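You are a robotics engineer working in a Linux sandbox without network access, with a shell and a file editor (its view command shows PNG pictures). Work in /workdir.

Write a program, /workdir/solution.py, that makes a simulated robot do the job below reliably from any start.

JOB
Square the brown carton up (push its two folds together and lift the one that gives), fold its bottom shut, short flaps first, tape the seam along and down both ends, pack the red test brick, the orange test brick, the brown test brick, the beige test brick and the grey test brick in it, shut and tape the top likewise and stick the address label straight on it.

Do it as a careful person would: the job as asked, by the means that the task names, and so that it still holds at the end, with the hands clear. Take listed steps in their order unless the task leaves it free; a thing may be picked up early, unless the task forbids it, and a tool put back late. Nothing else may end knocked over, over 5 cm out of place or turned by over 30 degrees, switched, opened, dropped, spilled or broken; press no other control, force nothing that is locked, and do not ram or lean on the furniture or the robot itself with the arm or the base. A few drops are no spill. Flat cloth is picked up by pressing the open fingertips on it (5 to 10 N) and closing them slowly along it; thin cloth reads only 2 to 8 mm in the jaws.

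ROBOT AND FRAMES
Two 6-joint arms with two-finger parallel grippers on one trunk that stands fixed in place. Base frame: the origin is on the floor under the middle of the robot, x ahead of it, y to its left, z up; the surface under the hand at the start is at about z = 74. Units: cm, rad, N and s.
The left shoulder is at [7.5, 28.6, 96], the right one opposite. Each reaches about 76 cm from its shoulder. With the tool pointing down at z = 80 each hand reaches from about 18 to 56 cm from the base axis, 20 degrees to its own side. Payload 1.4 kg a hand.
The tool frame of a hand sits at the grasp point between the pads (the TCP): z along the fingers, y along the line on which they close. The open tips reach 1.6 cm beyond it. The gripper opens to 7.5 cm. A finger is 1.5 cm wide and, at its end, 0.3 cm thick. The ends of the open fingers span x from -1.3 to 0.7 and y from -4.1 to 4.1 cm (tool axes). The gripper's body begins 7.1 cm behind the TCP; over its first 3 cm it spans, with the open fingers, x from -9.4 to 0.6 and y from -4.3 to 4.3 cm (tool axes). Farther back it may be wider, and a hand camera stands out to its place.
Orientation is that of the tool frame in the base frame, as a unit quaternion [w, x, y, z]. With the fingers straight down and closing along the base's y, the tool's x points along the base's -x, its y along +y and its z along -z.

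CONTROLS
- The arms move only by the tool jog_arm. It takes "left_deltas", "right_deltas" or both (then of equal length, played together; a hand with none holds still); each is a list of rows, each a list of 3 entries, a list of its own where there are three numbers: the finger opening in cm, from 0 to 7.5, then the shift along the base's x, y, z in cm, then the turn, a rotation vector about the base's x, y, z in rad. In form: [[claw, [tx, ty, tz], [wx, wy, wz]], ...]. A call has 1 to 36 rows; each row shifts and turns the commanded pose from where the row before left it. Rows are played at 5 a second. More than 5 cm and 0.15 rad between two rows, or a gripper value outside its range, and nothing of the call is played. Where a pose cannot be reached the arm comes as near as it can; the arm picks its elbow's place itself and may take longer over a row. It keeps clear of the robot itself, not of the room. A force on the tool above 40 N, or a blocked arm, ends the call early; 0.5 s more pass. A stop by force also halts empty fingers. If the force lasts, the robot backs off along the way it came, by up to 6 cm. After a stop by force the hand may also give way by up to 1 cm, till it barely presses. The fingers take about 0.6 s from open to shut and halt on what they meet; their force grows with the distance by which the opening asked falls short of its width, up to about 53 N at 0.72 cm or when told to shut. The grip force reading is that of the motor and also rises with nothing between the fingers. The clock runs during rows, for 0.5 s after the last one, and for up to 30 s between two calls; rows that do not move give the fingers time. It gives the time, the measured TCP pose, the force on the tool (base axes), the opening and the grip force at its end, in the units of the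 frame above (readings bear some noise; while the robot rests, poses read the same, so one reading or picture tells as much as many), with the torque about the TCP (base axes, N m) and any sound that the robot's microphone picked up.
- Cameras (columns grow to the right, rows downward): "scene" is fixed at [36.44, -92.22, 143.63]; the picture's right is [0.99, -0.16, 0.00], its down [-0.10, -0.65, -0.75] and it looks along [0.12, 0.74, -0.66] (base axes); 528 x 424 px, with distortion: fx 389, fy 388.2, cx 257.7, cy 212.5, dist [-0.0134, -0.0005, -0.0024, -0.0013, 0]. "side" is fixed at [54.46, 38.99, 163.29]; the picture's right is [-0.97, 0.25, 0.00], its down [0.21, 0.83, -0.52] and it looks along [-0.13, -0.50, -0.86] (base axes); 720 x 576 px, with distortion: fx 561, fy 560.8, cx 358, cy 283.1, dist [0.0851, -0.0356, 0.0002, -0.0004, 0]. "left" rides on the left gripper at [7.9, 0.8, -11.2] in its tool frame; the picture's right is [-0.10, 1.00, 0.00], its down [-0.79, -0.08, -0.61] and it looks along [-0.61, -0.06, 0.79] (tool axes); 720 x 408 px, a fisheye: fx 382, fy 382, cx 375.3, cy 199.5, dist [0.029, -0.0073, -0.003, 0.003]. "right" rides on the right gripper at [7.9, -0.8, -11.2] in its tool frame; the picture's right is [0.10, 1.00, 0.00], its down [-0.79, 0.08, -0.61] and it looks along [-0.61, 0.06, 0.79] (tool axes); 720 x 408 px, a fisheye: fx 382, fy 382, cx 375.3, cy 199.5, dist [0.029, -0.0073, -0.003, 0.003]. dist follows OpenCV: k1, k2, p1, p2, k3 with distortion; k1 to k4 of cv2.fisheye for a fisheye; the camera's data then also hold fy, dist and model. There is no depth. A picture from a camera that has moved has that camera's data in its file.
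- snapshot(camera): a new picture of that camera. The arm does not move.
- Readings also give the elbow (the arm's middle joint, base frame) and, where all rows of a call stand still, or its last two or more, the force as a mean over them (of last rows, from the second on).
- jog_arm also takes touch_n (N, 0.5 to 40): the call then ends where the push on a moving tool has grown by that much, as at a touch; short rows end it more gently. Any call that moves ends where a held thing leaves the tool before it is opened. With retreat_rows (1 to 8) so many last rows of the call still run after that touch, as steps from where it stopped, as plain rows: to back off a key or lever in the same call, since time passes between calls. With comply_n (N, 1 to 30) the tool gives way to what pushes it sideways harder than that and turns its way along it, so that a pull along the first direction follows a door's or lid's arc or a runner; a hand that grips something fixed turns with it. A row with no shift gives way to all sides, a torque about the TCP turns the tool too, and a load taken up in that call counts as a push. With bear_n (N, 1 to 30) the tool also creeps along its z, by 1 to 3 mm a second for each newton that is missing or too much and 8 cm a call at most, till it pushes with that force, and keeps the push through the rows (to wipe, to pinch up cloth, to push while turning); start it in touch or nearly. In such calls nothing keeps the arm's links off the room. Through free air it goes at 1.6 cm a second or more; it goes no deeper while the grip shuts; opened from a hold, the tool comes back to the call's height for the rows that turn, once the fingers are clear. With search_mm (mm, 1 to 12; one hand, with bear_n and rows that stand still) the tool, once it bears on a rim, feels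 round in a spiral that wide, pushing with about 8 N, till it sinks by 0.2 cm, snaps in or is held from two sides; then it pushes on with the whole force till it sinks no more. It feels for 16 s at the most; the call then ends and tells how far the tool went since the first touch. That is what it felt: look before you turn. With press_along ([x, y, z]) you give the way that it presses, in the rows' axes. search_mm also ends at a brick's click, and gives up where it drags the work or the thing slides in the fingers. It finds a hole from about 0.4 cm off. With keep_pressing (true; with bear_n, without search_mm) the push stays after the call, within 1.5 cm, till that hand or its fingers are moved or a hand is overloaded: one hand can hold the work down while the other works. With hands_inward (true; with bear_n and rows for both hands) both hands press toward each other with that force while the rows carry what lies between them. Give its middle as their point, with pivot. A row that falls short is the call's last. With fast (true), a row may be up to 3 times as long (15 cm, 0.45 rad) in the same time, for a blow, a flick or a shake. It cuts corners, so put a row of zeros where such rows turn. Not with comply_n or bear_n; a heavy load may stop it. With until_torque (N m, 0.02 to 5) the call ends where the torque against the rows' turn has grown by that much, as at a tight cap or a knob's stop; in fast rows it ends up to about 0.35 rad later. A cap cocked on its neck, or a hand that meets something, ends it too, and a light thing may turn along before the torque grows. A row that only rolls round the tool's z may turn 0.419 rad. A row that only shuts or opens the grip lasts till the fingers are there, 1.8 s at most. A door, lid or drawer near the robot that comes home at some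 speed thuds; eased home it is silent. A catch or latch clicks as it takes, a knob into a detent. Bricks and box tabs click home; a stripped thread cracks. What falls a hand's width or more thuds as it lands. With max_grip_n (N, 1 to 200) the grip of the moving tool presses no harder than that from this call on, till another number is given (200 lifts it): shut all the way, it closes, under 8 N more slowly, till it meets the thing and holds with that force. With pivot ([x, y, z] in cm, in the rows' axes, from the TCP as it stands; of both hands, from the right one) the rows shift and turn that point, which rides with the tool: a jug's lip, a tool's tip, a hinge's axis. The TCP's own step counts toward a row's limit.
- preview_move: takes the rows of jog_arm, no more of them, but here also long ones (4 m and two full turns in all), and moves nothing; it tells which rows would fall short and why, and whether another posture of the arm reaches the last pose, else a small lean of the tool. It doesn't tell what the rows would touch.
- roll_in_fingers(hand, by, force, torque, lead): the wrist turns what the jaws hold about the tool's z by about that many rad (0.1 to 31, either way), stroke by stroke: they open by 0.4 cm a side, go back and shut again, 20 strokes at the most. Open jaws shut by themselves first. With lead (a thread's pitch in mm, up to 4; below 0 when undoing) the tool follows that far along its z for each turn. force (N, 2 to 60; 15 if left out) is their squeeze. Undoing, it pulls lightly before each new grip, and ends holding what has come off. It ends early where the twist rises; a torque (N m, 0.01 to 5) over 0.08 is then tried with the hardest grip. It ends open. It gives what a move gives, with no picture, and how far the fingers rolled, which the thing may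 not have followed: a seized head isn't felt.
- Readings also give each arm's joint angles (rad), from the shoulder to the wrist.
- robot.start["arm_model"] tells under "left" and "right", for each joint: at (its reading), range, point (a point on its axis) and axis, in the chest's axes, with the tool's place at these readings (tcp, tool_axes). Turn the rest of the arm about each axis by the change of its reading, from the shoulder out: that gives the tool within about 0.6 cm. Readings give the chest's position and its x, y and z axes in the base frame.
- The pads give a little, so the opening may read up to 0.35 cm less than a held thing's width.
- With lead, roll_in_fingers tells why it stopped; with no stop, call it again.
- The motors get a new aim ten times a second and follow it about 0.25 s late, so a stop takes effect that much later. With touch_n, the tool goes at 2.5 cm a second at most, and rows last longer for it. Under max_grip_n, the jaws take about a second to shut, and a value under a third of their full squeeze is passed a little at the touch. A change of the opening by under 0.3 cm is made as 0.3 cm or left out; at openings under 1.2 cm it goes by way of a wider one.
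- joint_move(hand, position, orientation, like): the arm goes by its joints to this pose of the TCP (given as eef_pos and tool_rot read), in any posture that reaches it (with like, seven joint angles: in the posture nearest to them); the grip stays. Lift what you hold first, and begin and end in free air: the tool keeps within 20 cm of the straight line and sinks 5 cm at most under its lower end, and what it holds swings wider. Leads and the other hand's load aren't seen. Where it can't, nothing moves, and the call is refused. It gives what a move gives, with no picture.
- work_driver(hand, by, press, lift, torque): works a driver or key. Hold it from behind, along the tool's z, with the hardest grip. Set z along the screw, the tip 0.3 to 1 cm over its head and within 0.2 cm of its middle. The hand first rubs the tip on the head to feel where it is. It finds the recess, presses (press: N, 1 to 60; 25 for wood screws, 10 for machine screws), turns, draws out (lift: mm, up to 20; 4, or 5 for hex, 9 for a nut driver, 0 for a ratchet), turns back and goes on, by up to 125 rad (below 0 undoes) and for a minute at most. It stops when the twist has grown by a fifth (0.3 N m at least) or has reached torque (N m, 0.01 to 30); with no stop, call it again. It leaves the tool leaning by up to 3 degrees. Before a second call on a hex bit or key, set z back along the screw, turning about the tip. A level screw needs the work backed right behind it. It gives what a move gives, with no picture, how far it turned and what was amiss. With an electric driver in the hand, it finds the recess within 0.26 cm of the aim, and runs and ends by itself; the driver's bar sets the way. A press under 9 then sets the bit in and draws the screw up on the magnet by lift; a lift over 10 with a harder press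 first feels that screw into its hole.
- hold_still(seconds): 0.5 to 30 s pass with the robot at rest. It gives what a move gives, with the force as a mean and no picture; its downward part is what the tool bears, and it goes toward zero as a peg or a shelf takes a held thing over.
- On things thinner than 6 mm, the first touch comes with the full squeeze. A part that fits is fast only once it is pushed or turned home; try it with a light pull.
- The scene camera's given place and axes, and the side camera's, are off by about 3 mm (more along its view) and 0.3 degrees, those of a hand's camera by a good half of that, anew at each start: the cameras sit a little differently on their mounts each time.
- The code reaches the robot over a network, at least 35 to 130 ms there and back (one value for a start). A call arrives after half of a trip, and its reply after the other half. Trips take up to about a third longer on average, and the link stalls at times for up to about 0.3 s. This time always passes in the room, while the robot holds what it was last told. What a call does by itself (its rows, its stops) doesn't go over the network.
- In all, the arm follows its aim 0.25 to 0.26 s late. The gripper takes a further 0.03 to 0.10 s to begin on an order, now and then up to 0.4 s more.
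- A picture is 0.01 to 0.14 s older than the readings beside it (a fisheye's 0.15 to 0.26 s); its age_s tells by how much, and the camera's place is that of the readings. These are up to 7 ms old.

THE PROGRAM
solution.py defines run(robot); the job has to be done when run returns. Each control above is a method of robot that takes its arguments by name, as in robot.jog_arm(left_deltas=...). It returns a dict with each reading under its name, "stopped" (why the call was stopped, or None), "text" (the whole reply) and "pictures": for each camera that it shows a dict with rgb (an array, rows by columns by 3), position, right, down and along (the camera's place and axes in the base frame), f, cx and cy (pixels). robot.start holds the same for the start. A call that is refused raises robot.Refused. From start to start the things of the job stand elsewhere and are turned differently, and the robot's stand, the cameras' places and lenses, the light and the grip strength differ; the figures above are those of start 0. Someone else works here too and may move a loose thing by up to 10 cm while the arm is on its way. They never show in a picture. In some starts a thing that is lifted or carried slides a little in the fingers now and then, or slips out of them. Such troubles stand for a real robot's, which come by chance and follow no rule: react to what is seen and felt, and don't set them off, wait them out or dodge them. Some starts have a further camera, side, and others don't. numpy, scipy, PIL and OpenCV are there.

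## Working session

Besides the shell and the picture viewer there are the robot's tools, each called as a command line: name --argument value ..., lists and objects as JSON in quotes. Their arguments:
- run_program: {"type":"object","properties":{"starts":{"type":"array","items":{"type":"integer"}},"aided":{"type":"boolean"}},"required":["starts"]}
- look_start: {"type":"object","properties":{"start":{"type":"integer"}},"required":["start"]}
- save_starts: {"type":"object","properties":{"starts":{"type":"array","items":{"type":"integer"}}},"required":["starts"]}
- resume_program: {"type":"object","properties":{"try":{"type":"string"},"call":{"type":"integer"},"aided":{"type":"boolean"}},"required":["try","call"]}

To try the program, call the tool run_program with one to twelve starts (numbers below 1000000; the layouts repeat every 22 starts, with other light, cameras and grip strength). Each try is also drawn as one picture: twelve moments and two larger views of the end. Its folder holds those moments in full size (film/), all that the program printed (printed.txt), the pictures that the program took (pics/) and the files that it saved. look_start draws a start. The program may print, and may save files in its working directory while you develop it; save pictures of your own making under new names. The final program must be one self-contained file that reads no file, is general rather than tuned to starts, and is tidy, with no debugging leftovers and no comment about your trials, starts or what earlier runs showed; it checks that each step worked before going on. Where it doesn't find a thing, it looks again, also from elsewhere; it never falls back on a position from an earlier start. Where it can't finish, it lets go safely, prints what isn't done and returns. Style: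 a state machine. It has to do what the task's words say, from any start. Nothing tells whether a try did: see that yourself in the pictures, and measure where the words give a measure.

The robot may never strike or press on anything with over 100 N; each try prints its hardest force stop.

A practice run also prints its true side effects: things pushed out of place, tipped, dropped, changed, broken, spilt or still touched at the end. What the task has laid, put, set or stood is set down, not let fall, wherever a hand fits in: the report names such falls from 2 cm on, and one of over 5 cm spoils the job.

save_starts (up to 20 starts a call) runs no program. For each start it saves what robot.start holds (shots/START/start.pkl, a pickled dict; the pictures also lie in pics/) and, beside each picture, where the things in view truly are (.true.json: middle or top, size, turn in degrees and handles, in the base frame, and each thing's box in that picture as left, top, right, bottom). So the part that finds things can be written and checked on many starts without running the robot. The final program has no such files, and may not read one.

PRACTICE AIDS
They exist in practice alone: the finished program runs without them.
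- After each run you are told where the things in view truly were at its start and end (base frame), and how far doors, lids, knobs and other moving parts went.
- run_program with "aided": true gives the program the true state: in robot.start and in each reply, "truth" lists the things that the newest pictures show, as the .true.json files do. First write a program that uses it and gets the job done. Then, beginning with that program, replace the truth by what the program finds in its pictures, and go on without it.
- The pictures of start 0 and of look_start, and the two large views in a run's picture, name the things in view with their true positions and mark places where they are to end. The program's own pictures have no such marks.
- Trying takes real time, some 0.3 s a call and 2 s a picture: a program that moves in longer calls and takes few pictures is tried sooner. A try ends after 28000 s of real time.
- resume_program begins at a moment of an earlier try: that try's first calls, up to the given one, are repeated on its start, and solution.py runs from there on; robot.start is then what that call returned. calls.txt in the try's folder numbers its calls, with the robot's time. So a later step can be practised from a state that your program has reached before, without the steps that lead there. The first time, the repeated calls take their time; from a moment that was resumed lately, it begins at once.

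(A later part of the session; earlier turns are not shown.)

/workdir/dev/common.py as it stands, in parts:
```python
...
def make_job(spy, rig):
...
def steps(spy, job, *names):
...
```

```bash
cd /workdir && cat src/g_square.py src/h_flaps.py src/i_tape.py src/z_job.py dev/common.py
```

```text
SEAM = 28  # the carton's turn at the work place, at which both hands reach all along its seam
VIEW_CARTON = {"left": Pose((37, 4, 105), heading(-75, 42)), "right": Pose((30, -50, 103), heading(30, 46))}
FOLD_LIMIT = 135


def at_left_fold(place, gap=0.0, height=0.0, push=0.0, down=0.0, tilt=27):
    """The command that sets the closed left fingertips on the table by the flat carton's left fold."""
    R = turn(X, -tilt) @ turn(Y, -15) @ frame(-Z, -X)
    return ARMS["left"].lean(place * tip(R, (0, 12.3 + gap, height)), place.R @ vec(0, -push, -down))


def at_right_fold(place, claw, angle, push=0.0, down=0.0, gap=0.0, rise=0.0):
    """The command that holds the right fold at an angle: against the closed fingers, or between the open ones."""
    R = turn(X, 14 if claw else -3) @ turn(Y, -27) @ frame(-Z, -X)
    point = vec(0, -12.2 - gap - (0 if claw else 0.4), rise - 0.6) + 17 * (turn(X, -angle) @ -Y)
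    return ARMS["right"].lean(place * tip(R, point + claw / 2 * R[:, 1]), place.R @ vec(0, push, -down), place(point))


class Squaring(Gun):
    """From the flat carton to one that stands square and bottom up at the work place."""

    def squaring_room(self, numbers):
        """Above 0 where the carton can be squared up, and 1 or more where there is room and reach to spare."""
        place = on_table(numbers)
        folded = body_points(tube_shape((*numbers[:3], FOLD_LIMIT)))
        hand = arm_balls("left", at_left_fold(place, gap=1.5), 0)
        room = clearance(np.vstack([folded, hand]), self.obstacles())
        reach = min(ARMS["left"].margin(at_left_fold(place, 1, push=21, down=12)),
                    ARMS["right"].margin(*(at_right_fold(place, *state) for state in ((0, 10, 21), (OPEN, 30, 0, 0, 2, 6), (OPEN, 80, 0, 0, 2, 6)))))
        return min((room - 1.5) / 2.5, (reach - 2) / 8, (place((0, 12, 0))[0] - 35) / 2.5)

    def squaring_place(self):
        """The nearest good place for squaring the carton up, at the turn that it has."""
        x, y, yaw = self.carton.numbers[:3]
        if self.squaring_room((x, y, yaw)) > 0.3:
            return vec(x, y, yaw)
        return max((vec(a, b, yaw) for a in range(38, 52, 2) for b in range(-38, -12, 2)),
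                   key=lambda p: min(self.squaring_room(p), 1) - 0.01 * math.hypot(p[0] - x, p[1] - y))

    def work_place(self):
        """Where the carton stands while it is folded, taped and packed."""
        for y in range(-26, -38, -1):
            if clearance(body_points(carton(level((44.5, y, TABLE + WALL), SEAM), SPREAD, SHUT)), self.obstacles()) > 4.5:
                break
        return vec(44.5, y, SEAM)

    def clear_gun(self):
        """Moves the gun out of the way of the carton and the hands."""
        room = Block(on_table(self.squaring_place()) * Pose(-11 * Y), (29, 46, 40))
        lying = Block(on_table(self.carton.numbers) * Pose(-8.5 * Y), (28, 43, 40))
        self.move_gun(next((p for p in PARKING if clearance(body_points(gun_shape(p)), [room, lying]) > 0.5), PARKING[-1]))

    def slide_carton(self):
        """Slides the flat carton under the open fingertips of the right hand to where it can be squared up."""
        rig, arm, goal = self.rig, ARMS["right"], self.squaring_place()
        if np.allclose(goal, self.carton.numbers[:3]):
            return
        tool = tip(heading(0, 62), (0, -8.5, 1.0))
        if not self.approach("right", self.carton, lambda: on_table(self.carton.numbers, 9) * tool, OPEN):
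            raise Setback("the carton was not where it had been", "seek_carton")
        start, end = on_table(self.carton.numbers), on_table(goal)
        routes = [[start, start.shifted(start.R @ vec(back, -right, 0)), end] for back, right in ((0, 0.5), (0, 3), (0, 7), (-4, 3))]

        def room(route):
            steps = [a.towards(b, t) for a, b in zip(route, route[1:]) for t in (0.4, 0.7, 1)]
            points = np.vstack([body_points(flat_shape((*s.p[:2], yaw_of(s)))) for s in steps])
            return min(clearance(points, self.obstacles() + blocks_of(self.gun.parts())), 1.5)

        route = max(routes, key=room)
        self.note("route %.1f to %s" % (room(route), goal))
        rig.move(right=[(start * tool).shifted(2 * Z), arm.lean(start * tool, -7 * Z)], speed=1.2, rest=2)
        rig.move(right=[arm.lean(b * tool, 4 * unit(b.p - a.p) - 7 * Z) for a, b in zip(route, route[1:])], speed=1.2, rest=3)
        rig.move(right=[rig.pose("right").shifted(-0.5 * Z), (end * tool).shifted(12 * Z)], speed=2, rest=2)
        self.carton.numbers[:3] = goal
        if not self.look(self.carton, "right", "scene"):
            raise Setback("the carton was not seen after sliding it", "seek_carton")
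        if self.squaring_room(self.carton.numbers) < min(0, self.squaring_room(goal) - 0.7):
            raise Setback("the carton did not slide to its place")

    def square(self):
        """Pushes the two folds together, lifts the right one and folds the tube past square so that it stays open."""
        rig, tilt = self.rig, (27, 22, 32)[self.tries % 3]
        self.carton = tube = Thing(tube_shape, np.r_[self.carton.numbers, 2][:4], (40,))
        for _ in range(3):
            place, opened = on_table(tube.numbers), tube.numbers[3]
            ready = {"left": at_left_fold(place, 3 + opened / 20, 9), "right": at_right_fold(place, OPEN, opened, gap=2, rise=7)}
            for hand in HANDS:
                self.travel(hand, ready[hand], OPEN)
            rig.settle(**ready)
            if not self.look(tube, *HANDS, count=60):
                raise Setback("the carton was not where it had been", "seek_carton")
            if place.gap(on_table(tube.numbers))[0] < 2:
                break
        if self.squaring_room(tube.numbers) < -0.5 and opened < 25 and self.tries == 0:
            raise Setback("the carton has been moved", "slide_carton")
        place, opened = on_table(tube.numbers), tube.numbers[3]

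        def press(claw, *steps, speed=0.8):
            """Each step is the fold's angle and the forces, inward and downward, on it."""
            if not rig.move(left=[at_left_fold(place, 0.8, 0, push, 7 + push / 4, tilt) for _, push, _ in steps],
                            right=[at_right_fold(place.shifted(1.1 * place.R[:, 1]), claw, *step) for step in steps], speed=speed, rest=2):
                raise Setback("the hands were stopped at the folds")
            self.note("th %d" % steps[-1][0])
            return (rig.pose("left")(TIP) - rig.pose("right")(TIP)) @ place.R[:, 1]

        rig.move(left=[at_left_fold(place, 1, 3, tilt=tilt), at_left_fold(place, 0.6, down=3, tilt=tilt)], claws={"left": 0}, speed=1.2)
        if opened < 25:
            rig.move(right=[at_right_fold(place, 0, opened, gap=1.5, rise=rise) for rise in (3, 0.2)], claws={"right": 0}, speed=1.2)
            flat = press(0, (opened, 0, 0), (opened, 6, 0))
            closer = flat - press(0, (opened + 7, 6, 0), (opened + 10, 21.5, 0), (opened + 16, 19, 0), (34, 10, 0), (42, 6, 0))
            self.note("closer %.1f" % closer)
            if opened < 8 and not 2.8 < closer < 7:
                press(0, (2, 5, 0), (2, 0, 0))
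                raise Setback("the carton did not open")
            press(0, (52, 5, 0), (64, 4, 0), (64, 0, 0), (45, 0, 0), (30, 0, 0), speed=1.5)
            rig.move(right=[at_right_fold(place, 0, 30, gap=2), at_right_fold(place, OPEN, 30, gap=2, rise=6)], speed=2)
            opened = 34
        rig.grip("right", OPEN)
        rig.move(right=at_right_fold(place, OPEN, opened - 4, gap=1), speed=1.5)
        press(OPEN, *(s for s in ((35, 3, 0), (45, 5, 0), (60, 5, 0), (70, 5, 2), (80, 4, 6), (90, 4, 10)) if s[0] > min(opened - 4, 85)))
        place = place.shifted(1.1 * place.R[:, 1])
        rig.move(left=[at_left_fold(place, 3, 1, tilt=tilt + 8), at_left_fold(place, 13, 12), VIEW_CARTON["left"].shifted(10 * Y - 6 * Z)], claws={"left": OPEN})
        rig.move(right=[at_right_fold(place, OPEN, a, 2, down) for a, down in ((105, 10), (120, 9), (FOLD_LIMIT, 8))], speed=1, rest=4)
        self.note("over")
        rig.move(right=[at_right_fold(place, OPEN, a) for a in (125, 110, 95, 80)] + [at_right_fold(place, OPEN, 80, gap=2, rise=6)], speed=1.5, rest=4)
        tube.numbers[3] = tube.expected[3] = 85
        if not self.look(tube, "left", "scene", count=60):
            raise Setback("the carton does not stay square", "seek_carton")
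        self.note("rest %s" % tube.numbers)
        if tube.numbers[3] < 78:
            raise Setback("the carton does not stay square")

    def tip_up(self, depth, bend):
        """Pinches the upper flap of the lying carton and stands the carton on its far end at the work place.

        depth is how far that end lies from the middle of the walls; the flap ends bent in by bend degrees."""
        rig, landing = self.rig, on_table(self.work_place()) * Pose((2 - WIDTH / 2, 0, 0))

        def path(side, skew):
            start, poses = on_table(self.carton.numbers) * Pose(depth * X), []
            for part, angle, bent, lift in ((0, 0, -15, 0), (0.25, 20, -10, 2), (0.65, 40, -8, 2.5), (1, 55, -7, 2), (1, 57, -5, -0.7),
                                            (1, 68, 0.1 * bend, -0.7), (1, 80, 0.6 * bend, -0.7), (1, 90, bend, -0.7)):
                walls = start.towards(landing, part).shifted(lift * Z) * Pose(R=turn(Y, angle)) * Pose((-depth, 0, WIDTH / 2))
                flap = walls * Pose((-WALL / 2, 0, LONG), turn(Y, -bent))
                poses.append(flap * Pose((-6.8, 0, 0), turn(Z, skew) @ frame(X, side * Y)))
            return [poses[0] * Pose(-5 * Z), *poses, poses[-1] * Pose(-5 * Z)]

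        way = max(itertools.product((1, -1), range(-45, 46, 15)),
                  key=lambda way: min(ARMS["right"].margin(*path(*way)), 14) - abs(way[1]) / 20)
        self.note("way %d %d" % way)
        if not self.approach("right", self.carton, lambda: path(*way)[0].shifted(5 * Z), OPEN, cameras=("left", "scene")):
            raise Setback("the carton was not where it had been")
        ahead, grip, *swing, out = path(*way)
        rig.move(right=[ahead.shifted(-1.4 * Z), grip.shifted(-1.4 * Z)], speed=1.5)
        rig.move(right=grip.shifted(-0.5 * Z), speed=0.7, claws={"right": 0}, rest=3)
        self.note("pinched %.2f" % rig.width("right"))
        if rig.width("right") < 0.12:
            rig.move(right=ahead, claws={"right": OPEN})
            raise Setback("the flap is not in the fingers")
        rig.move(right=swing, speed=1.2, spin=4, rest=2)
        self.note("stood")
        rig.grip("right", 5)
        rig.move(right=out.turned(turn(landing.R[:, 1], -15)).shifted(2 * Z), speed=2)

    def stand_up(self):
        self.tip_up(WALL / 2 + FLAP, 16)
        self.carton = Thing(partial(standing_shape, False), (*self.work_place(), 90, *SPREAD), (8, 15, 15, 15, 15))
        self.inspect()

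    def inspect(self):
        """Finds the standing carton's place and its flaps' angles."""
        for hand in reversed(HANDS):
            self.travel(hand, VIEW_CARTON[hand], OPEN)
        self.rig.wait(0.5)
        if not self.look(self.carton, "scene", *HANDS, count=100):
            raise Setback("the carton does not stand at the work place", "seek_carton")
        self.note("inspected")


def on_flap(out, angle, radius, lift=0.0):
    """A point over a flap's outer face and that face's normal, in the carton's frame.

    out is the way that the flap's wall faces; angle is 0 for an open flap and 90 for a shut one."""
    hinge = LONG * out if out[0] else SHORT * out - 0.4 * Z
    fold = turn(np.cross(out, Z), angle)
    return hinge + fold @ (radius * Z + lift * out), fold @ out


class Folding(Squaring):
    """Folding the upper flaps of the standing carton."""

    @property
    def box(self):
        return rim(self.upright, self.carton.numbers)

    def at(self, hand, R, point, force=(0, 0, 0)):
        """The command that holds the fingertips at a point of the carton, pushing with a force."""
        return ARMS[hand].lean(self.box * tip(R, point), self.box.R @ vec(*force))

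    def bearing(self, force):
        """The command with which the left hand bears on the carton with a force, or as much of it as the soft arm allows."""
        force = self.box.R @ vec(*force)
        reach = self.rest.gap(ARMS["left"].lean(self.rest, force))[0]
        return ARMS["left"].lean(self.rest, force * min(1.0, 8.4 / max(reach, 1e-6)))

    def bear_down(self, pose, push):
        """Presses the left fingertips down at a pose, from the height at which they are read to be."""
        self.rest = pose.shifted((self.rig.pose("left")(TIP) - pose(TIP)) * Z)
        return self.rig.move(left=self.bearing((0, 0, -push)), speed=1, rest=2)

    def ready(self, claws, **poses):
        """Takes the hands to their poses by the standing carton, poses(), and makes sure that it has not been moved."""
        before = self.box
        for hand, pose in poses.items():
            self.travel(hand, pose, claws[hand])
        self.rig.settle(**poses)
        if not self.look(self.carton, "scene", *poses, count=60):
            raise Setback("the carton was not where it had been", "seek_carton")
        distance, angle = before.gap(self.box)
        if distance > 2 or angle > 7:
            raise Setback("the carton has been moved", "seek_carton")

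    def poke(self, hand, side, angle, push=0.0, lift=0.5):
        """The closed fingertips on the short flap at the left (side 1) or the right (side -1)."""
        point, normal = on_flap(side * Y, angle, 6.5, lift)
        if hand == "left":
            R = heading(-88, 24, -X)
        elif side < 0:
            R = plumb(np.interp(angle, [0, 90, 148], [32, 18, 10]), np.interp(angle, [0, 90, 148], [5, -16, -20]))
        else:
            R = plumb(np.interp(angle, [40, 90, 148], [25, 18, 10]), np.interp(angle, [40, 90, 148], [-18, -5, 8]))
        return self.at(hand, R, point, -push * normal)

    def short_flaps(self):
        """Folds both short flaps in together, then each in turn far past shut, so that they stay down."""
        rig, deepest = self.rig, 132 if self.upright else 147
        _, at_left, _, at_right = np.minimum(self.carton.numbers[4:], 40)
        self.ready({"left": 0, "right": 0}, right=self.poke("right", -1, at_right, lift=4), left=self.poke("left", 1, at_left, lift=4))
        sweep = [(a, f) for a, f in ((-10, 0), (0, 0), (15, 3), (30, 4), (50, 4), (70, 4), (88, 3)) if a > min(at_left, at_right) - 8]
        rig.move(left=[self.poke("left", 1, a, f) for a, f in sweep], right=[self.poke("right", -1, a, f) for a, f in sweep], speed=1)
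        self.note("both")
        rig.move(right=[self.poke("right", -1, a, 4) for a in (110, 125, deepest)], speed=1)
        rig.wait(8)
        self.note("right over")
        rig.move(right=[self.poke("right", -1, a) for a in (120, 90, 65)], left=[self.poke("left", 1, a) for a in (70, 45, 25)], speed=1.5)
        back = self.at("left", heading(-88, 24, -X), (0, LENGTH / 2 + 0.5, -3))
        rig.move(left=[self.poke("left", 1, 0, lift=4), back.shifted(2 * self.box.R[:, 1]), back])
        rig.move(right=[self.poke("right", 1, 40, lift=5), self.poke("right", 1, 40)])
        rig.move(right=[self.poke("right", 1, a, 4) for a in (65, 90, 110, 125, deepest)], speed=1)
        rig.wait(8)
        self.note("left over")
        rig.move(right=[self.poke("right", 1, a) for a in (120, 90, 65)], speed=1.5)
        rig.move(right=rig.aim["right"].shifted(9 * Z), left=back.shifted(6 * self.box.R[:, 1] + 5 * Z))
        self.carton.numbers[[5, 7]] = self.carton.expected[[5, 7]] = 82
        self.inspect()
        if self.carton.numbers[[5, 7]].min() < 70:
            raise Setback("the short flaps do not stay down")

    def on_near(self, across, height, dip, force=(0, 0, 0)):
        return self.at("right", heading(12, dip), (across, -3, height), force)

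    def on_far(self, angle, roll, opening=0.0, radius=7.0, force=(0, 0, 0), along=8.0, dip=20):
        """The left hand with its far finger on the far flap, rolled with it by so much."""
        rolled = turn(-Y, roll)
        point = on_flap(X, angle, radius, 0.17)[0] + along * Y - rolled @ X * max(opening, 0.35) / 2
        return self.at("left", rolled @ heading(-90, dip), point, force)

    def long_flaps(self):
        """The left hand pinches the far flap, the right pushes the near one down, and the left folds its own and holds both."""
        rig, far = self.rig, min(self.carton.numbers[4], 55)
        self.ready({"left": OPEN, "right": 0}, right=self.on_near(-13, 8, 45), left=self.on_far(far, far, along=16))
        rig.move(left=self.on_far(far, far), right=self.on_near(-12, 7.3, 45), speed=1.5)
        rig.move(left=self.on_far(far, far, force=(0, 0, -1)), claws={"left": 0}, rest=3)
        self.note("pinched %.2f" % rig.width("left"))
        if rig.width("left") < 0.12:
            raise Setback("the far flap is not in the fingers", "seek_carton")
        upright = far if far > 25 else 0
        rig.move(left=self.on_far(upright, upright, force=(0, 0, -1)), speed=1, rest=2)
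        held = rig.pose("left").inv() * self.box

        def follow():
            pinch = (self.box * held.inv())(TIP)
            box = self.box.turned(turn(Z, wrap(yaw_of(rig.pose("left") * held) - yaw_of(self.box))), pinch)
            self.carton.numbers[:3] = *(box.p + rig.pose("left")(TIP) - pinch)[:2], yaw_of(box)
            self.note("follow %s" % self.carton.numbers[:3].round(1))

        def push(*steps):
            firm = upright == 0
            rig.move(right=[self.on_near(across, height, dip, (ahead * firm, 0, -down)) for across, height, dip, ahead, down in steps],
                     left=[self.on_far(upright, upright, force=(-ahead * firm, 0, -1)) for *_, ahead, _ in steps], speed=1, rest=2)

        push((-9, 7.3, 45, 2, 0), (-5.5, 6.5, 45, 6, 2), (-3, 4, 50, 4, 5))
        follow()
        push((-3, 0.3, 55, 0, 8))
        follow()
        rig.move(left=[self.on_far(a, a + 6, force=(0, 0, -1)) for a in (20, 40, 60, 72) if a > upright], speed=1, spin=5, rest=15)
        self.note("far 72")
        rig.move(left=[self.on_far(a, a, force=(0, 0, -1)) for a in (58, 45)], speed=1, spin=5)
        rig.play({"left": [(self.on_far(45, roll, w, 7.5, (-1, 0, -1)), w) for roll, w in zip(np.linspace(45, 0, 10), np.linspace(1.5, 6, 10))]})
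        self.note("opened")
        for angle, dip, force, w in ((45, 24, 0, 6), (60, 30, 4, 5), (75, 36, 5, 4), (90, 42, 6, 4)):
            normal = on_flap(X, angle, 0)[1]
            rig.move(left=self.on_far(angle, 0, w, 7, -force * normal, 6, dip).shifted(0.6 * Z), claws={"left": w}, speed=1)
        for _ in range(2):
            self.bear_down(self.box * tip(heading(-90, 42), (0, 6, 0)), 11)
        self.note("pressed")
        rig.move(right=[self.on_near(-5, 6, 50), self.on_near(-10, 10, 50).shifted(-8 * Y)])
        self.carton.numbers[3:] = self.carton.expected[3:] = 90
        self.travel("right", VIEW_CARTON["right"], OPEN)
        if not self.look(self.carton, "scene", *HANDS, count=60) or self.carton.numbers[[4, 6]].min() < 80:
            raise Setback("the long flaps are not shut", "seek_carton")


TAIL = 5.8  # how far the roller goes down each end wall
END = LENGTH / 2 + ROLLER


def held_gun(hand, grip, numbers):
    """The gun in the hand, shifted and turned there by six numbers."""
    return [(hand * nudge(numbers) * grip.inv() * pose, part) for pose, part in GUN]


class Taping(Folding):
    """Taping the seam from the right end wall to the left one, while the left hand holds the carton."""

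    def stage_gun(self):
        """Lays the gun where the grip for taping is within reach."""
        if self.reach(WORK, self.gun.numbers) < 4:
            room = blocks_of(self.carton.parts())
            self.move_gun(next((p for p in PARKING[:2] if clearance(body_points(gun_shape(p)), room) > 9), PARKING[1]))

    def gun_at(self, along, height, slope):
        """The gun with its roller at a point over the seam; slope is the handle's, 90 when upright."""
        nose = -(turn(X, slope) @ Y)
        return self.box * Pose((0, along, height), np.column_stack([nose, np.cross(-X, nose), -X]))

    def roller(self, along, height, slope, force=(0, 0)):
        """The command with which the roller presses there, along the seam and upward."""
        gun, arm = self.gun_at(along, height, slope), ARMS["right"]
        return arm.lean(arm.lean(gun * self.gun_grip, self.box.R @ vec(0, *force), gun.p), GUN_WEIGHT * Z, gun(BALANCE))

    def roller_place(self):
        return (self.box.inv() * self.rig.pose("right") * self.gun_grip.inv()).p

    def fit_gun(self):
        """Finds how the gun truly sits in the hand."""
        gun = Thing(partial(held_gun, self.rig.pose("right"), self.gun_grip), np.zeros(6), (0.8, 0.4, 0.5, 2, 4, 2))
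        self.eyes.fit([gun], self.eyes.shoot("scene", *HANDS), (2.0, 1.5, 1.0, 0.6, 0.4), others=self.carton.parts())
        self.note("gun fit %s %d/%d" % (gun.numbers, gun.matched, gun.seen))
        if gun.sure(30):
            self.gun_grip = self.gun_grip * nudge(gun.numbers).inv()

    def tape(self):
        rig = self.rig

        def roll(*steps, left=None, speed=0.5):
            hands = {"left": [self.bearing(force) for force in left]} if left else {}
            ran = rig.move(right=[self.roller(*step) for step in steps], **hands, speed=speed, spin=3, rest=2)
            self.note("roll %s -> %s F%s" % (np.round(steps[-1][:3], 1), self.roller_place().round(1), (self.box.R.T @ rig.force("right")).round()), ["scene"])
            self.check_gun()
            if not ran:
                raise Setback("the taping was stopped")

        def on_edge(side, angle, slope, push):
            """The roller on the upper edge at one end; angle is 0 on the top and 90 on the wall."""
            _, *normal = turn(X, -side * angle) @ Z
            return (*(vec(side * LENGTH / 2, 0.17) + ROLLER * vec(*normal)), slope, -push * vec(*normal))

        def hold(height, force=(0, 0, 0)):
            return self.at("left", heading(-130, 27 if self.upright else 17), (6.3, 6, height), force)

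        self.take_gun(WORK)
        self.travel("right", self.roller(-END - 5, 2, 95))
        rig.settle(right=self.gun_at(-END - 5, 2, 95) * self.gun_grip)
        self.fit_gun()
        roll((-END - 2, -TAIL, 105), speed=1.5)
        roll((-END, -TAIL, 105), (-END, -TAIL, 105, (4, 0)), left=[(0, 0, -11), (0, -3, -11)])
        roll((-END, 0, 105, (4, 1)))
        roll(on_edge(-1, 60, 100, 4), on_edge(-1, 30, 92, 5), on_edge(-1, 0, 85, 7), left=[(0, -2.5, -11), (0, -1.5, -11), (0, 0, -11)])
        roll((-3, 1.37, 80, (1, -9)), speed=0.6)
        rig.move(left=[self.at("left", heading(-90, 38), (0, 5, 2)), hold(3)], speed=1.5)
        rig.move(left=[hold(0.6), hold(0.6, (0, 0, -3))], claws={"left": 0}, speed=1)
        self.bear_down(hold(0.6), 9)
        roll((4, 1.37, 60, (1, -9)), (10.5, 1.37, 42, (1, -7)), speed=0.6)
        roll(on_edge(1, 0, 40, 3))
        roll(on_edge(1, 45, 40, 2), (END, -0.8, 40, (-1, 0)))
        roll((END, -0.8, 40, (-4, 0)), left=[(0, 3, -9)])
        roll((END, -TAIL, 40, (-4, -1)), speed=0.4)
        roll((END + 0.3, -TAIL, 40), left=[(0, 0, -3)])
        rig.move(left=[hold(5), self.at("left", heading(-110, 20), (14, 26, 12)), Pose((44, 22, 100), heading(-70, 25))], claws={"left": OPEN})
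        for slope in (55, 65, 72):
            roll((END + 0.3, -TAIL, slope), speed=1)
        roll((END + 6, -TAIL, 72), speed=0.7)
        roll((END + 6, 8, 65), speed=2)
        self.note("cut", ["left"])
        self.lay_gun(self.gun.numbers)


class Job(Taping):
    tries = 0
    upright = False


def freeze(o):
    if isinstance(o, Pose): return ('@pose', o.p.copy(), o.R.copy())
    if isinstance(o, Thing): return ('@thing', freeze(o.shape), o.numbers.copy(), o.spread.copy(), o.expected.copy())
    if isinstance(o, partial): return ('@partial', freeze(o.func), freeze(list(o.args)))
    if callable(o): return ('@f', o.__name__)
    if isinstance(o, dict): return {k: freeze(v) for k, v in o.items()}
    if isinstance(o, list): return [freeze(v) for v in o]
    return o


def thaw(o):
    if isinstance(o, tuple) and o and isinstance(o[0], str):
        if o[0] == '@pose': return Pose(o[1], o[2])
        if o[0] == '@thing': t = Thing(thaw(o[1]), o[2]); t.spread, t.expected = o[3], o[4]; return t
        if o[0] == '@partial': return partial(thaw(o[1]), *thaw(o[2]))
        if o[0] == '@f': return globals()[o[1]]
    if isinstance(o, dict): return {k: thaw(v) for k, v in o.items()}
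    if isinstance(o, list): return [thaw(v) for v in o]
    return o


def make_job(spy, rig):
    spy.verbose = False
    job = Job.__new__(Job); job.robot, job.rig = spy, rig; job.eyes = eyes = Eyes.__new__(Eyes); eyes.robot, eyes.rig = spy, rig
    if 'job' in spy.extra:
        job.__dict__.update(thaw(spy.extra['job'])); eyes.fixed, eyes.errors, eyes.tints = spy.extra['eyes']
        for h in HANDS: ARMS[h].calibrate(spy.extra['arms'][h])
    else:
        Job.__init__(job, spy); job.rig = job.eyes.rig = rig; eyes = job.eyes; eyes.fixed = ['scene']; eyes.errors.pop('side', None); spy.extra['arms'] = {h: np.zeros(9) for h in HANDS}
    cal = rig.calibrate
    def calibrate(h, e): spy.extra['arms'][h] = np.array(e); cal(h, e); print('   cal', h, np.round(e, 1))
    rig.calibrate = calibrate
    def snap(): spy.extra['job'] = freeze({k: v for k, v in job.__dict__.items() if k not in ('robot', 'rig', 'eyes', 'note', 'look')}); spy.extra['eyes'] = (eyes.fixed, eyes.errors, eyes.tints)
    spy.snap = snap
    job.note = lambda tag, cams=(): report(spy, '#%d %s' % (spy.n, tag), cams)
    develop = eyes.develop
    def dev(name, pic):
        shot = develop(name, pic); shot.n = spy.n; return shot
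    eyes.develop = dev
    refind = eyes.refind
    def ref(thing, shots, *a, **k):
        b = thing.numbers.copy(); ok = refind(thing, shots, *a, **k)
        print('   look', [(s.n, s.name) for s in shots], getattr(thing.shape, 'args', None) or thing.shape.__name__, ok, '%d/%d' % (thing.matched, thing.seen), thing.numbers.round(1), 'moved', (thing.numbers - b).round(1)[:3]); return ok
    eyes.refind = ref
    return job


def steps(spy, job, *names):
    for n in names:
        for job.tries in range(3):
            print('== %s from #%d t%.0f' % (n, spy.n, job.rig.last['time']))
            try:
                getattr(job, n)(); break
            except Setback as e:
                print('   SETBACK', e, e.state)
                if e.state or job.tries == 2: return False
    print('== done #%d' % spy.n); return True


def show(spy, name):
    for t in T(spy, name): print('   ', {k: v for k, v in t.items() if k not in ('box',)})
```

```bash
cd /workdir && cat src/d_eyes.py; grep -n "quiet" dev/common.py src/*.py | head
```

```text
class Fitted:
    """Counts the outline points that the latest fit had in view, and those that lay on an edge."""

    seen = matched = 0

    def sure(self, count, share=0.55):
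        return self.matched >= count and self.matched >= share * self.seen


class Thing(Fitted):
    """Something in the pictures: shape(numbers) lists its prisms with their poses, and x, y and yaw come first."""

    def __init__(self, shape, numbers, spread=()):
        self.shape, self.numbers = shape, np.array(numbers, float)
        self.spread = np.r_[np.tile((10, 10, 30), len(numbers) > len(spread)), spread]
        self.expected = self.numbers.copy()

    def parts(self):
        return self.shape(self.numbers)


class Shot(Fitted):
    """A picture in terms of brightness and colour ratios, with the camera that took it and what the arms hide."""

    def __init__(self, name, picture, rig):
        self.name, self.picture = name, picture
        self.given = Pose(picture["position"], np.column_stack([picture[k] for k in ("right", "down", "along")]))
        self.joints = {h: rig.joints(h) for h in HANDS}
        self.widths = {h: rig.width(h) for h in HANDS}
        self.wobble = np.zeros(6)
        logs = np.log(cv2.GaussianBlur(np.float32(picture["rgb"]), (0, 0), 0.7) + 8)
        self.features = np.dstack([logs.mean(2), logs[..., 0] - logs[..., 1], logs[..., 1] - logs[..., 2]])
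        self.pose = self.free = None
        self.maps = {}

    def place(self, error, wobble):
        """Where the camera truly was, given its calibration and this picture's own small error."""
        pose = self.given
        if self.name in HANDS:
            arm, joints = Arm(self.name, error[6:]), self.joints[self.name]
            pose = arm.chain(joints + arm.offsets)[0] * NOMINAL[self.name].chain(joints)[0].inv() * pose
        return pose * nudge(error[:6] + wobble)

    def project(self, points):
        local = (np.asarray(points, np.float32) - np.float32(self.pose.p)) @ np.float32(self.pose.R)
        x, y, z = np.moveaxis(local, -1, 0)
        lens = self.picture
        k = [float(v) for v in lens.get("dist", np.zeros(5))]
        if lens.get("model") == "fisheye":
            r = np.hypot(x, y) + 1e-9
            t = np.minimum(np.arctan2(r, z), 1.5)
            s = t * t
            gain = t * (1 + s * (k[0] + s * (k[1] + s * (k[2] + s * k[3])))) / r
            x, y = x * gain, y * gain
        else:
            z = np.maximum(z, 0.9 * np.hypot(x, y) + 1e-6)
            x, y = x / z, y / z
            s = x * x + y * y
            gain = 1 + s * (k[0] + s * (k[1] + s * k[4]))
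            x, y = (x * gain + 2 * k[2] * x * y + k[3] * (s + 2 * x * x), y * gain + k[2] * (s + 2 * y * y) + 2 * k[3] * x * y)
        return np.float32(np.stack([lens["f"] * x + lens["cx"], lens.get("fy", lens["f"]) * y + lens["cy"]], -1) - 0.5)

    def scale(self, points):
        """Pixels per cm at these points."""
        return self.picture["f"] / np.linalg.norm(np.asarray(points) - self.pose.p, axis=-1)

    @staticmethod
    def sample(image, pixels):
        """The image at a grid of pixels; zero outside it."""
        return cv2.remap(image, np.float32(pixels), None, cv2.INTER_LINEAR)

    def mask_arms(self):
        free = np.ones(self.features.shape[:2], np.float32)
        for hand, arm in ARMS.items():
            balls = arm_balls(hand, arm.chain(self.joints[hand] + arm.offsets)[0], self.widths[hand])
            own = hand == self.name
            balls = balls[self.pose.inv()(balls[:, :3])[:, 2] > (2 if own else 0)]
            radii = (balls[:, 3] + (0.35 if own else 1.0)) * self.scale(balls[:, :3])
            for (u, v), radius in zip(self.project(balls[:, :3]), radii):
                cv2.circle(free, (int(u), int(v)), int(radius), 0, -1)
        free[:2], free[-2:], free[:, :2], free[:, -2:] = 0, 0, 0, 0
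        self.free = free

    def table_colour(self):
        spots = self.project(np.dstack([*np.mgrid[34:70:1.5, -70:40:1.5], np.full((24, 74), TABLE)]))
        values = self.sample(self.features, spots)[self.sample(self.free, spots) > 0.99]
        warmth = values[:, 1] + values[:, 2]
        return np.median(values[warmth < np.quantile(warmth, 0.35)], 0)

    def like(self, colour):
        if colour not in self.maps:
            self.maps[colour] = np.float32(likeness(self.features, colour))
        return self.maps[colour]

    def outline(self, parts, others=()):
        """For each prism, the points in view at which its colour ends: its index, points in its frame, ways out."""
        eye = self.pose.p
        found = [prism.contour(pose.inv()(eye)) for pose, prism in parts]
        owner = np.concatenate([np.full(len(points), i) for i, (points, _) in enumerate(found)])
        local = np.vstack([points for points, _ in found])
        points = np.vstack([pose(points) for (pose, _), (points, _) in zip(parts, found)])
        out = np.vstack([out @ pose.R.T for (pose, _), (_, out) in zip(parts, found)])
        colours = np.array([prism.colour for _, prism in parts])[owner]
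        near = 1 - 0.4 / np.linalg.norm(points - eye, axis=1)
        keep = np.ones(len(points), bool)
        for i, (pose, prism) in enumerate([*parts, *others]):
            back = pose.inv()
            beside = prism.hit(back(eye), back(points + 0.25 * out))
            keep &= np.where((colours == prism.colour) & (i < len(parts)), np.isinf(beside), beside > near) | (owner == i)
            keep &= (prism.hit(back(eye), back(points)) > near) | (owner == i) | (colours == "hole")
        return owner[keep], local[keep], points[keep], out[keep]

    def edges(self, parts, others, reach):
        """Looks across the outline, within reach cm, for the step from each prism's colour to another.

        Gives the points (prism's index, own frame), the normals in the picture, the offsets found and their weights."""
        owner, local, points, out = self.outline(parts, others)
        pixels = self.project(points)
        normals = self.project(points + 0.2 * out) - pixels
        normals /= np.maximum(np.linalg.norm(normals, axis=1), 1e-6)[:, None]
        keep = self.sample(self.free, pixels[None])[0] > 0.99 if len(pixels) else np.zeros(0, bool)
        owner, local, points, pixels, normals = (a[keep] for a in (owner, local, points, pixels, normals))
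        if not len(owner):
            return None
        span = np.maximum(reach * self.scale(points), 2.0)
        steps = np.arange(-math.ceil(span.max()) - 3, math.ceil(span.max()) + 3.1, 0.5)
        lines = pixels[:, None] + steps[:, None] * normals[:, None]
        profile, free = self.sample(self.features, lines), self.sample(self.free, lines) > 0.99
        like = np.zeros(free.shape)
        for i in np.unique(owner):
            like[owner == i] = likeness(profile[owner == i], parts[i][1].colour)
        change = np.linalg.norm((profile[:, 7:-3] - profile[:, 3:-7]) * (0.5, 1, 1), axis=2)
        inside, outside = np.maximum(like[:, :-10], like[:, 2:-8]), like[:, 10:]
        quality = np.sqrt(np.minimum(change, 1) * inside * (1 - 0.85 * outside)) * free[:, :-10] * free[:, 10:]
        peaks = change >= np.maximum(np.roll(change, 1, 1), np.roll(change, -1, 1))
        best = (quality * peaks * np.exp(-0.5 * (steps[5:-5] / span[:, None]) ** 2))[:, 1:-1].argmax(1) + 1
        rows = np.arange(len(best))
        before, at, after = (change[rows, best + k] for k in (-1, 0, 1))
        offsets = steps[5:-5][best] + np.clip(0.25 * (before - after) / (before - 2 * at + after - 1e-6), -0.5, 0.5)
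        return owner, local, normals, offsets, np.clip((quality[rows, best] - 0.12) / 0.15, 0, 1)

    def probes(self, parts, depth, others=()):
        """Pairs of points just within and just outside the outline, by colour."""
        owner, _, points, out = self.outline(parts, others)
        colours = np.array([prism.colour for _, prism in parts])[owner]
        depths = np.where(colours == "hole", 0.6, depth)[:, None]
        return {c: ((points - depths * out)[colours == c], (points + depths * out)[colours == c]) for c in set(colours)}

    def agreement(self, probes, shifts):
        """How well the probes match the picture, for each of many shifts of them."""
        total = np.zeros(len(shifts))
        for colour, pair in probes.items():
            inner, outer = (self.project(np.float32(p[::2]) + np.float32(shifts)[:, None]) for p in pair)
            free = self.sample(self.free, inner) * self.sample(self.free, outer)
            total += (free * (self.sample(self.like(colour), inner) - self.sample(self.like(colour), outer) - 0.2)).sum(1)
        return total


class Eyes:
    """Takes pictures, finds things in them, and calibrates the cameras and the arms' joints against each other."""

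    FIXED = vec(0.25, 0.25, 0.4, 0.25, 0.25, 0.25)  # how far off a camera may sit, in cm and degrees
    RIDING = np.r_[0.15, 0.15, 0.2, 0.15, 0.15, 0.15, 0.6, 0.6, 0.6, 4, 2.5, 2.5, 0.6, 0.6, 0.6]  # then the arm's own errors
    WOBBLE = vec(0.15, 0.15, 0.15, 0.25, 0.25, 0.25)

    def __init__(self, robot, rig):
        self.robot, self.rig = robot, rig
        self.fixed = [name for name in robot.start["pictures"] if name not in HANDS]
        self.errors = {name: np.zeros(15 if name in HANDS else 6) for name in (*self.fixed, *HANDS)}
        self.tints = {}

    def shoot(self, *names):
        return [self.develop(name, self.robot.snapshot(camera=name)["pictures"][name]) for name in names]

    def develop(self, name, picture):
        shot = Shot(name, picture, self.rig)
        shot.pose = shot.place(self.errors[name], shot.wobble)
        shot.mask_arms()
        if name not in self.tints:
            self.tints[name] = shot.table_colour()
        shot.features -= self.tints[name]
        return shot

    def search(self, thing, shots, reach, spin, step=1.0, others=()):
        """Moves a thing to where its outline matches best on a grid of places and turns. Gives the score."""
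        along = np.arange(-reach, reach + 1e-6, step)
        shifts = np.array([(x, y, 0) for x in along for y in along])
        size = np.ptp(np.vstack([pose(prism.corners) for pose, prism in thing.parts()]), axis=0).max()
        best = (-np.inf,)
        for yaw in np.linspace(-spin, spin, 2 * math.ceil(math.radians(spin) * size / 2 / step / 1.3) + 1):
            numbers = thing.numbers.copy()
            numbers[2] += yaw
            parts = thing.shape(numbers)
            scores = sum(shot.agreement(shot.probes(parts, 0.3 + step / 2, others), shifts) for shot in shots)
            numbers[:2] += shifts[scores.argmax(), :2]
            if scores.max() > best[0]:
                best = (scores.max(), numbers)
        thing.numbers = best[1]
        return best[0]

    def fit(self, things, shots, reaches=(1.2, 0.8, 0.5, 0.3, 0.3), calibrate=(), loose=1.0, others=(), moving=True):
        """Adjusts things, each picture's own error and the cameras named till the outlines lie on the edges seen."""
        blocks = [(t.numbers, t.expected, t.spread if moving else t.spread * 1e-4) for t in things]
        blocks += [(s.wobble, 0, self.WOBBLE * (loose if s.name in HANDS else 0.3)) for s in shots]
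        blocks += [(self.errors[name], 0, self.RIDING if name in HANDS else self.FIXED) for name in calibrate]
        ends = np.cumsum([len(block[0]) for block in blocks])
        slots = [slice(end - len(block[0]), end) for end, block in zip(ends, blocks)]
        for reach in reaches:
            shapes = [[t.shape(t.numbers + d) for d in 0.05 * np.eye(len(t.numbers) + 1, len(t.numbers), -1)] for t in things]
            rows, offsets, weights, sigmas, whose = [], [], [], [], []
            for j, shot in enumerate(shots):
                error = self.errors[shot.name]
                shot.pose = shot.place(error, shot.wobble)
                cameras = [(slots[len(things) + j], [shot.pose * nudge(d) for d in 0.05 * np.eye(6)])]
                if shot.name in calibrate:
                    cameras += [(slots[len(things) + len(shots) + calibrate.index(shot.name)],
                                 [shot.place(error + d, shot.wobble) for d in 0.05 * np.eye(len(error))])]
                for i, variants in enumerate(shapes):
                    rest = [part for k, v in enumerate(shapes) if k != i for part in v[0]]
                    found = shot.edges(variants[0], [*rest, *others], reach)
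                    if found is None:
                        continue
                    owner, local, normals, offset, weight = found
                    points, *moved = (np.einsum("nij,nj->ni", np.array([pose.R for pose, _ in parts])[owner], local)
                                      + np.array([pose.p for pose, _ in parts])[owner] for parts in variants)
                    pixels = shot.project(points)
                    slope = np.stack([((shot.project(points + 0.1 * d) - pixels) * normals).sum(1) / 0.1 for d in np.eye(3)], 1)
                    row = np.zeros((len(points), ends[-1]))
                    for slot, places in [(slots[i], moved)] + [(s, [(shot.pose * p.inv())(points) for p in poses]) for s, poses in cameras]:
                        row[:, slot] = np.stack([((place - points) * slope).sum(1) / 0.05 for place in places], 1)
                    rows.append(row)
                    offsets.append(offset)
                    weights.append(weight)
                    sigmas.append(np.hypot(0.6, 0.1 * shot.scale(points)))
                    whose.append(np.full((len(points), 2), (i, j)))
            for item in (*things, *shots):
                item.seen = item.matched = 0
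            if not rows:
                return
            rows, (offsets, weights, sigmas, whose) = np.vstack(rows), map(np.concatenate, (offsets, weights, sigmas, whose))
            prior = 1 / np.concatenate([block[2] for block in blocks]) ** 2
            pull = np.concatenate([block[1] - block[0] for block in blocks])
            step = np.zeros(ends[-1])
            for slack in (1 + 3 * reach, 1 + 2 * reach, 1 + reach, 1.3):
                w = weights / sigmas ** 2 / (1 + ((offsets - rows @ step) / sigmas / slack) ** 2) ** 2
                step = np.linalg.solve(rows.T @ (rows * w[:, None]) + np.diag(prior), rows.T @ (w * offsets) + prior * pull)
            for (values, _, _), slot in zip(blocks, slots):
                values += step[slot]
            good = (weights > 0.3) & (np.abs(offsets - rows @ step) < 2.2 * sigmas)
            for column, items in zip(whose.T, (things, shots)):
                for i, item in enumerate(items):
                    item.seen, item.matched = int((column == i).sum()), int(good[column == i].sum())
        for shot in shots:
            shot.pose = shot.place(self.errors[shot.name], shot.wobble)

    def spots(self, colour, shots, region, height, size, count):
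        """The likeliest places of a patch of colour, about size cm wide, at a height over a region of the table."""
        grid = np.mgrid[region[0]:region[1]:0.5, region[2]:region[3]:0.5]
        points = np.dstack([*grid, np.full(grid.shape[1:], height)])
        free = [shot.sample(shot.free, shot.project(points)) for shot in shots]
        votes = sum(f * shot.sample(shot.like(colour), shot.project(points)) for f, shot in zip(free, shots)) / (sum(free) + 0.3)
        votes = cv2.GaussianBlur(votes, (0, 0), size * 0.7) - 0.6 * cv2.GaussianBlur(votes, (0, 0), size * 2.5)
        peaks = np.argwhere((votes == cv2.dilate(votes, np.ones((7, 7)))) & (votes > 0.06))
        return [points[i, j, :2] for i, j in sorted(peaks, key=lambda p: -votes[p[0], p[1]])[:count]]

    def best(self, candidates, shots, reach, spin, step=1.0, others=()):
        """Of several guesses at a thing, the one that the pictures bear out best, fitted to them."""
        if not candidates:
            return None
        thing = max(candidates, key=lambda t: self.search(t, shots, reach, spin, step, others))
        thing.expected[:3] = thing.numbers[:3]
        self.fit([thing], shots, others=others)
        return thing

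    def refind(self, thing, shots, count, others=(), wide=12):
        """Fits a thing to new pictures, near where it was or else farther off. Tells whether it was found."""
        before, fits = thing.numbers.copy(), []
        for reach, spin, step in ((1.5, 6, 0.75), (wide, 5 * wide, 1.0)):
            thing.numbers = before.copy()
            self.best([thing], shots, reach, spin, step, others)
            if thing.sure(count, 0.75):
                return True
            if thing.sure(count):
                fits.append((thing.matched, thing.numbers))
        thing.numbers = max(fits, key=lambda fit: fit[0])[1] if fits else before
        return bool(fits)

    def align(self, shot, things):
        """Finds where a hand's camera, not yet calibrated, stood towards things whose places are known."""
        parts = [part for thing in things for part in thing.parts()]
        along = np.arange(-6, 6.1, 0.75)
        shifts = np.array([(x, y, 0) for x in along for y in along])
        start, best = shot.place(self.errors[shot.name], np.zeros(6)), (-np.inf,)
        centre = np.r_[(start.p + start.R[:, 2] * 25)[:2], TABLE]
        for angle, rise in itertools.product((-5, 0, 5), (-2, 0, 2)):
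            shot.pose = start.turned(turn(Z, angle), centre).shifted(rise * Z)
            scores = shot.agreement(shot.probes(parts, 0.8), shifts)
            if scores.max() > best[0]:
                best = (scores.max(), shot.pose.shifted(-shifts[scores.argmax()]))
        change = start.inv() * best[1]
        shot.wobble = np.r_[change.p, np.degrees(rotvec(change.R))]
        self.fit(things, [shot], (2.0, 1.5, 1.2, 0.8), loose=25, moving=False)

    def calibrate(self, things, shots):
        """Works out the errors of the cameras and arms from pictures of things that the fixed cameras have found."""
        for shot in shots:
            if shot.name in HANDS:
                self.align(shot, things)
        self.fit(things, shots, (1.0, 0.6, 0.4), loose=25)
        good = [shot for shot in shots if shot.name not in HANDS or shot.sure(60, 0.6)]
        self.fit(things, good, (0.5, 0.5), calibrate=tuple(self.errors))
        for shot in shots:
            shot.wobble[:] = 0
        self.fit(things, shots, (1.0, 0.6, 0.4, 0.3), calibrate=tuple(self.errors))
        for hand in HANDS:
            self.rig.calibrate(hand, self.errors[hand][6:])
        for shot in shots:
            shot.mask_arms()
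        return all(sum(shot.name == hand and shot.sure(60, 0.65) for shot in shots) >= 3 for hand in HANDS)
src/e_job.py:125:        self.note("travel %s %.1f via %d" % (hand, best[0], len(best[1]) - 1), quiet=best[0] >= 1.5)
```

```bash
cd /workdir && sed -i "s/job.note = lambda tag, cams=(): report(spy, '#%d %s' % (spy.n, tag), cams)/job.note = lambda tag, cams=(), quiet=False: None if quiet else report(spy, '#%d %s' % (spy.n, tag), cams)/" dev/common.py && dev/x <<'E'
def experiment(spy, rig):
    job=make_job(spy,rig); steps(spy,job,'survey','clear_gun','slide_carton','square','stand_up','stage_gun','short_flaps','long_flaps','tape')
E
cat > dev/ol <<'E'
#!/bin/bash
# print a try's log, trimmed: dev/ol 056_start88 [width] [from pattern]
cd /workdir; cat runs/$1/log.txt | sed -E 's/stops so far: [0-9]+, the hardest at [0-9]+ N( .. )?//' | grep -v '^#[0-9]* t[0-9]* \(jog\|hol\) .* $' | sed -n "/${3:-.}/,\$p" | cut -c1-${2:-200}
E
chmod +x dev/ol
```

```text
built e54
```

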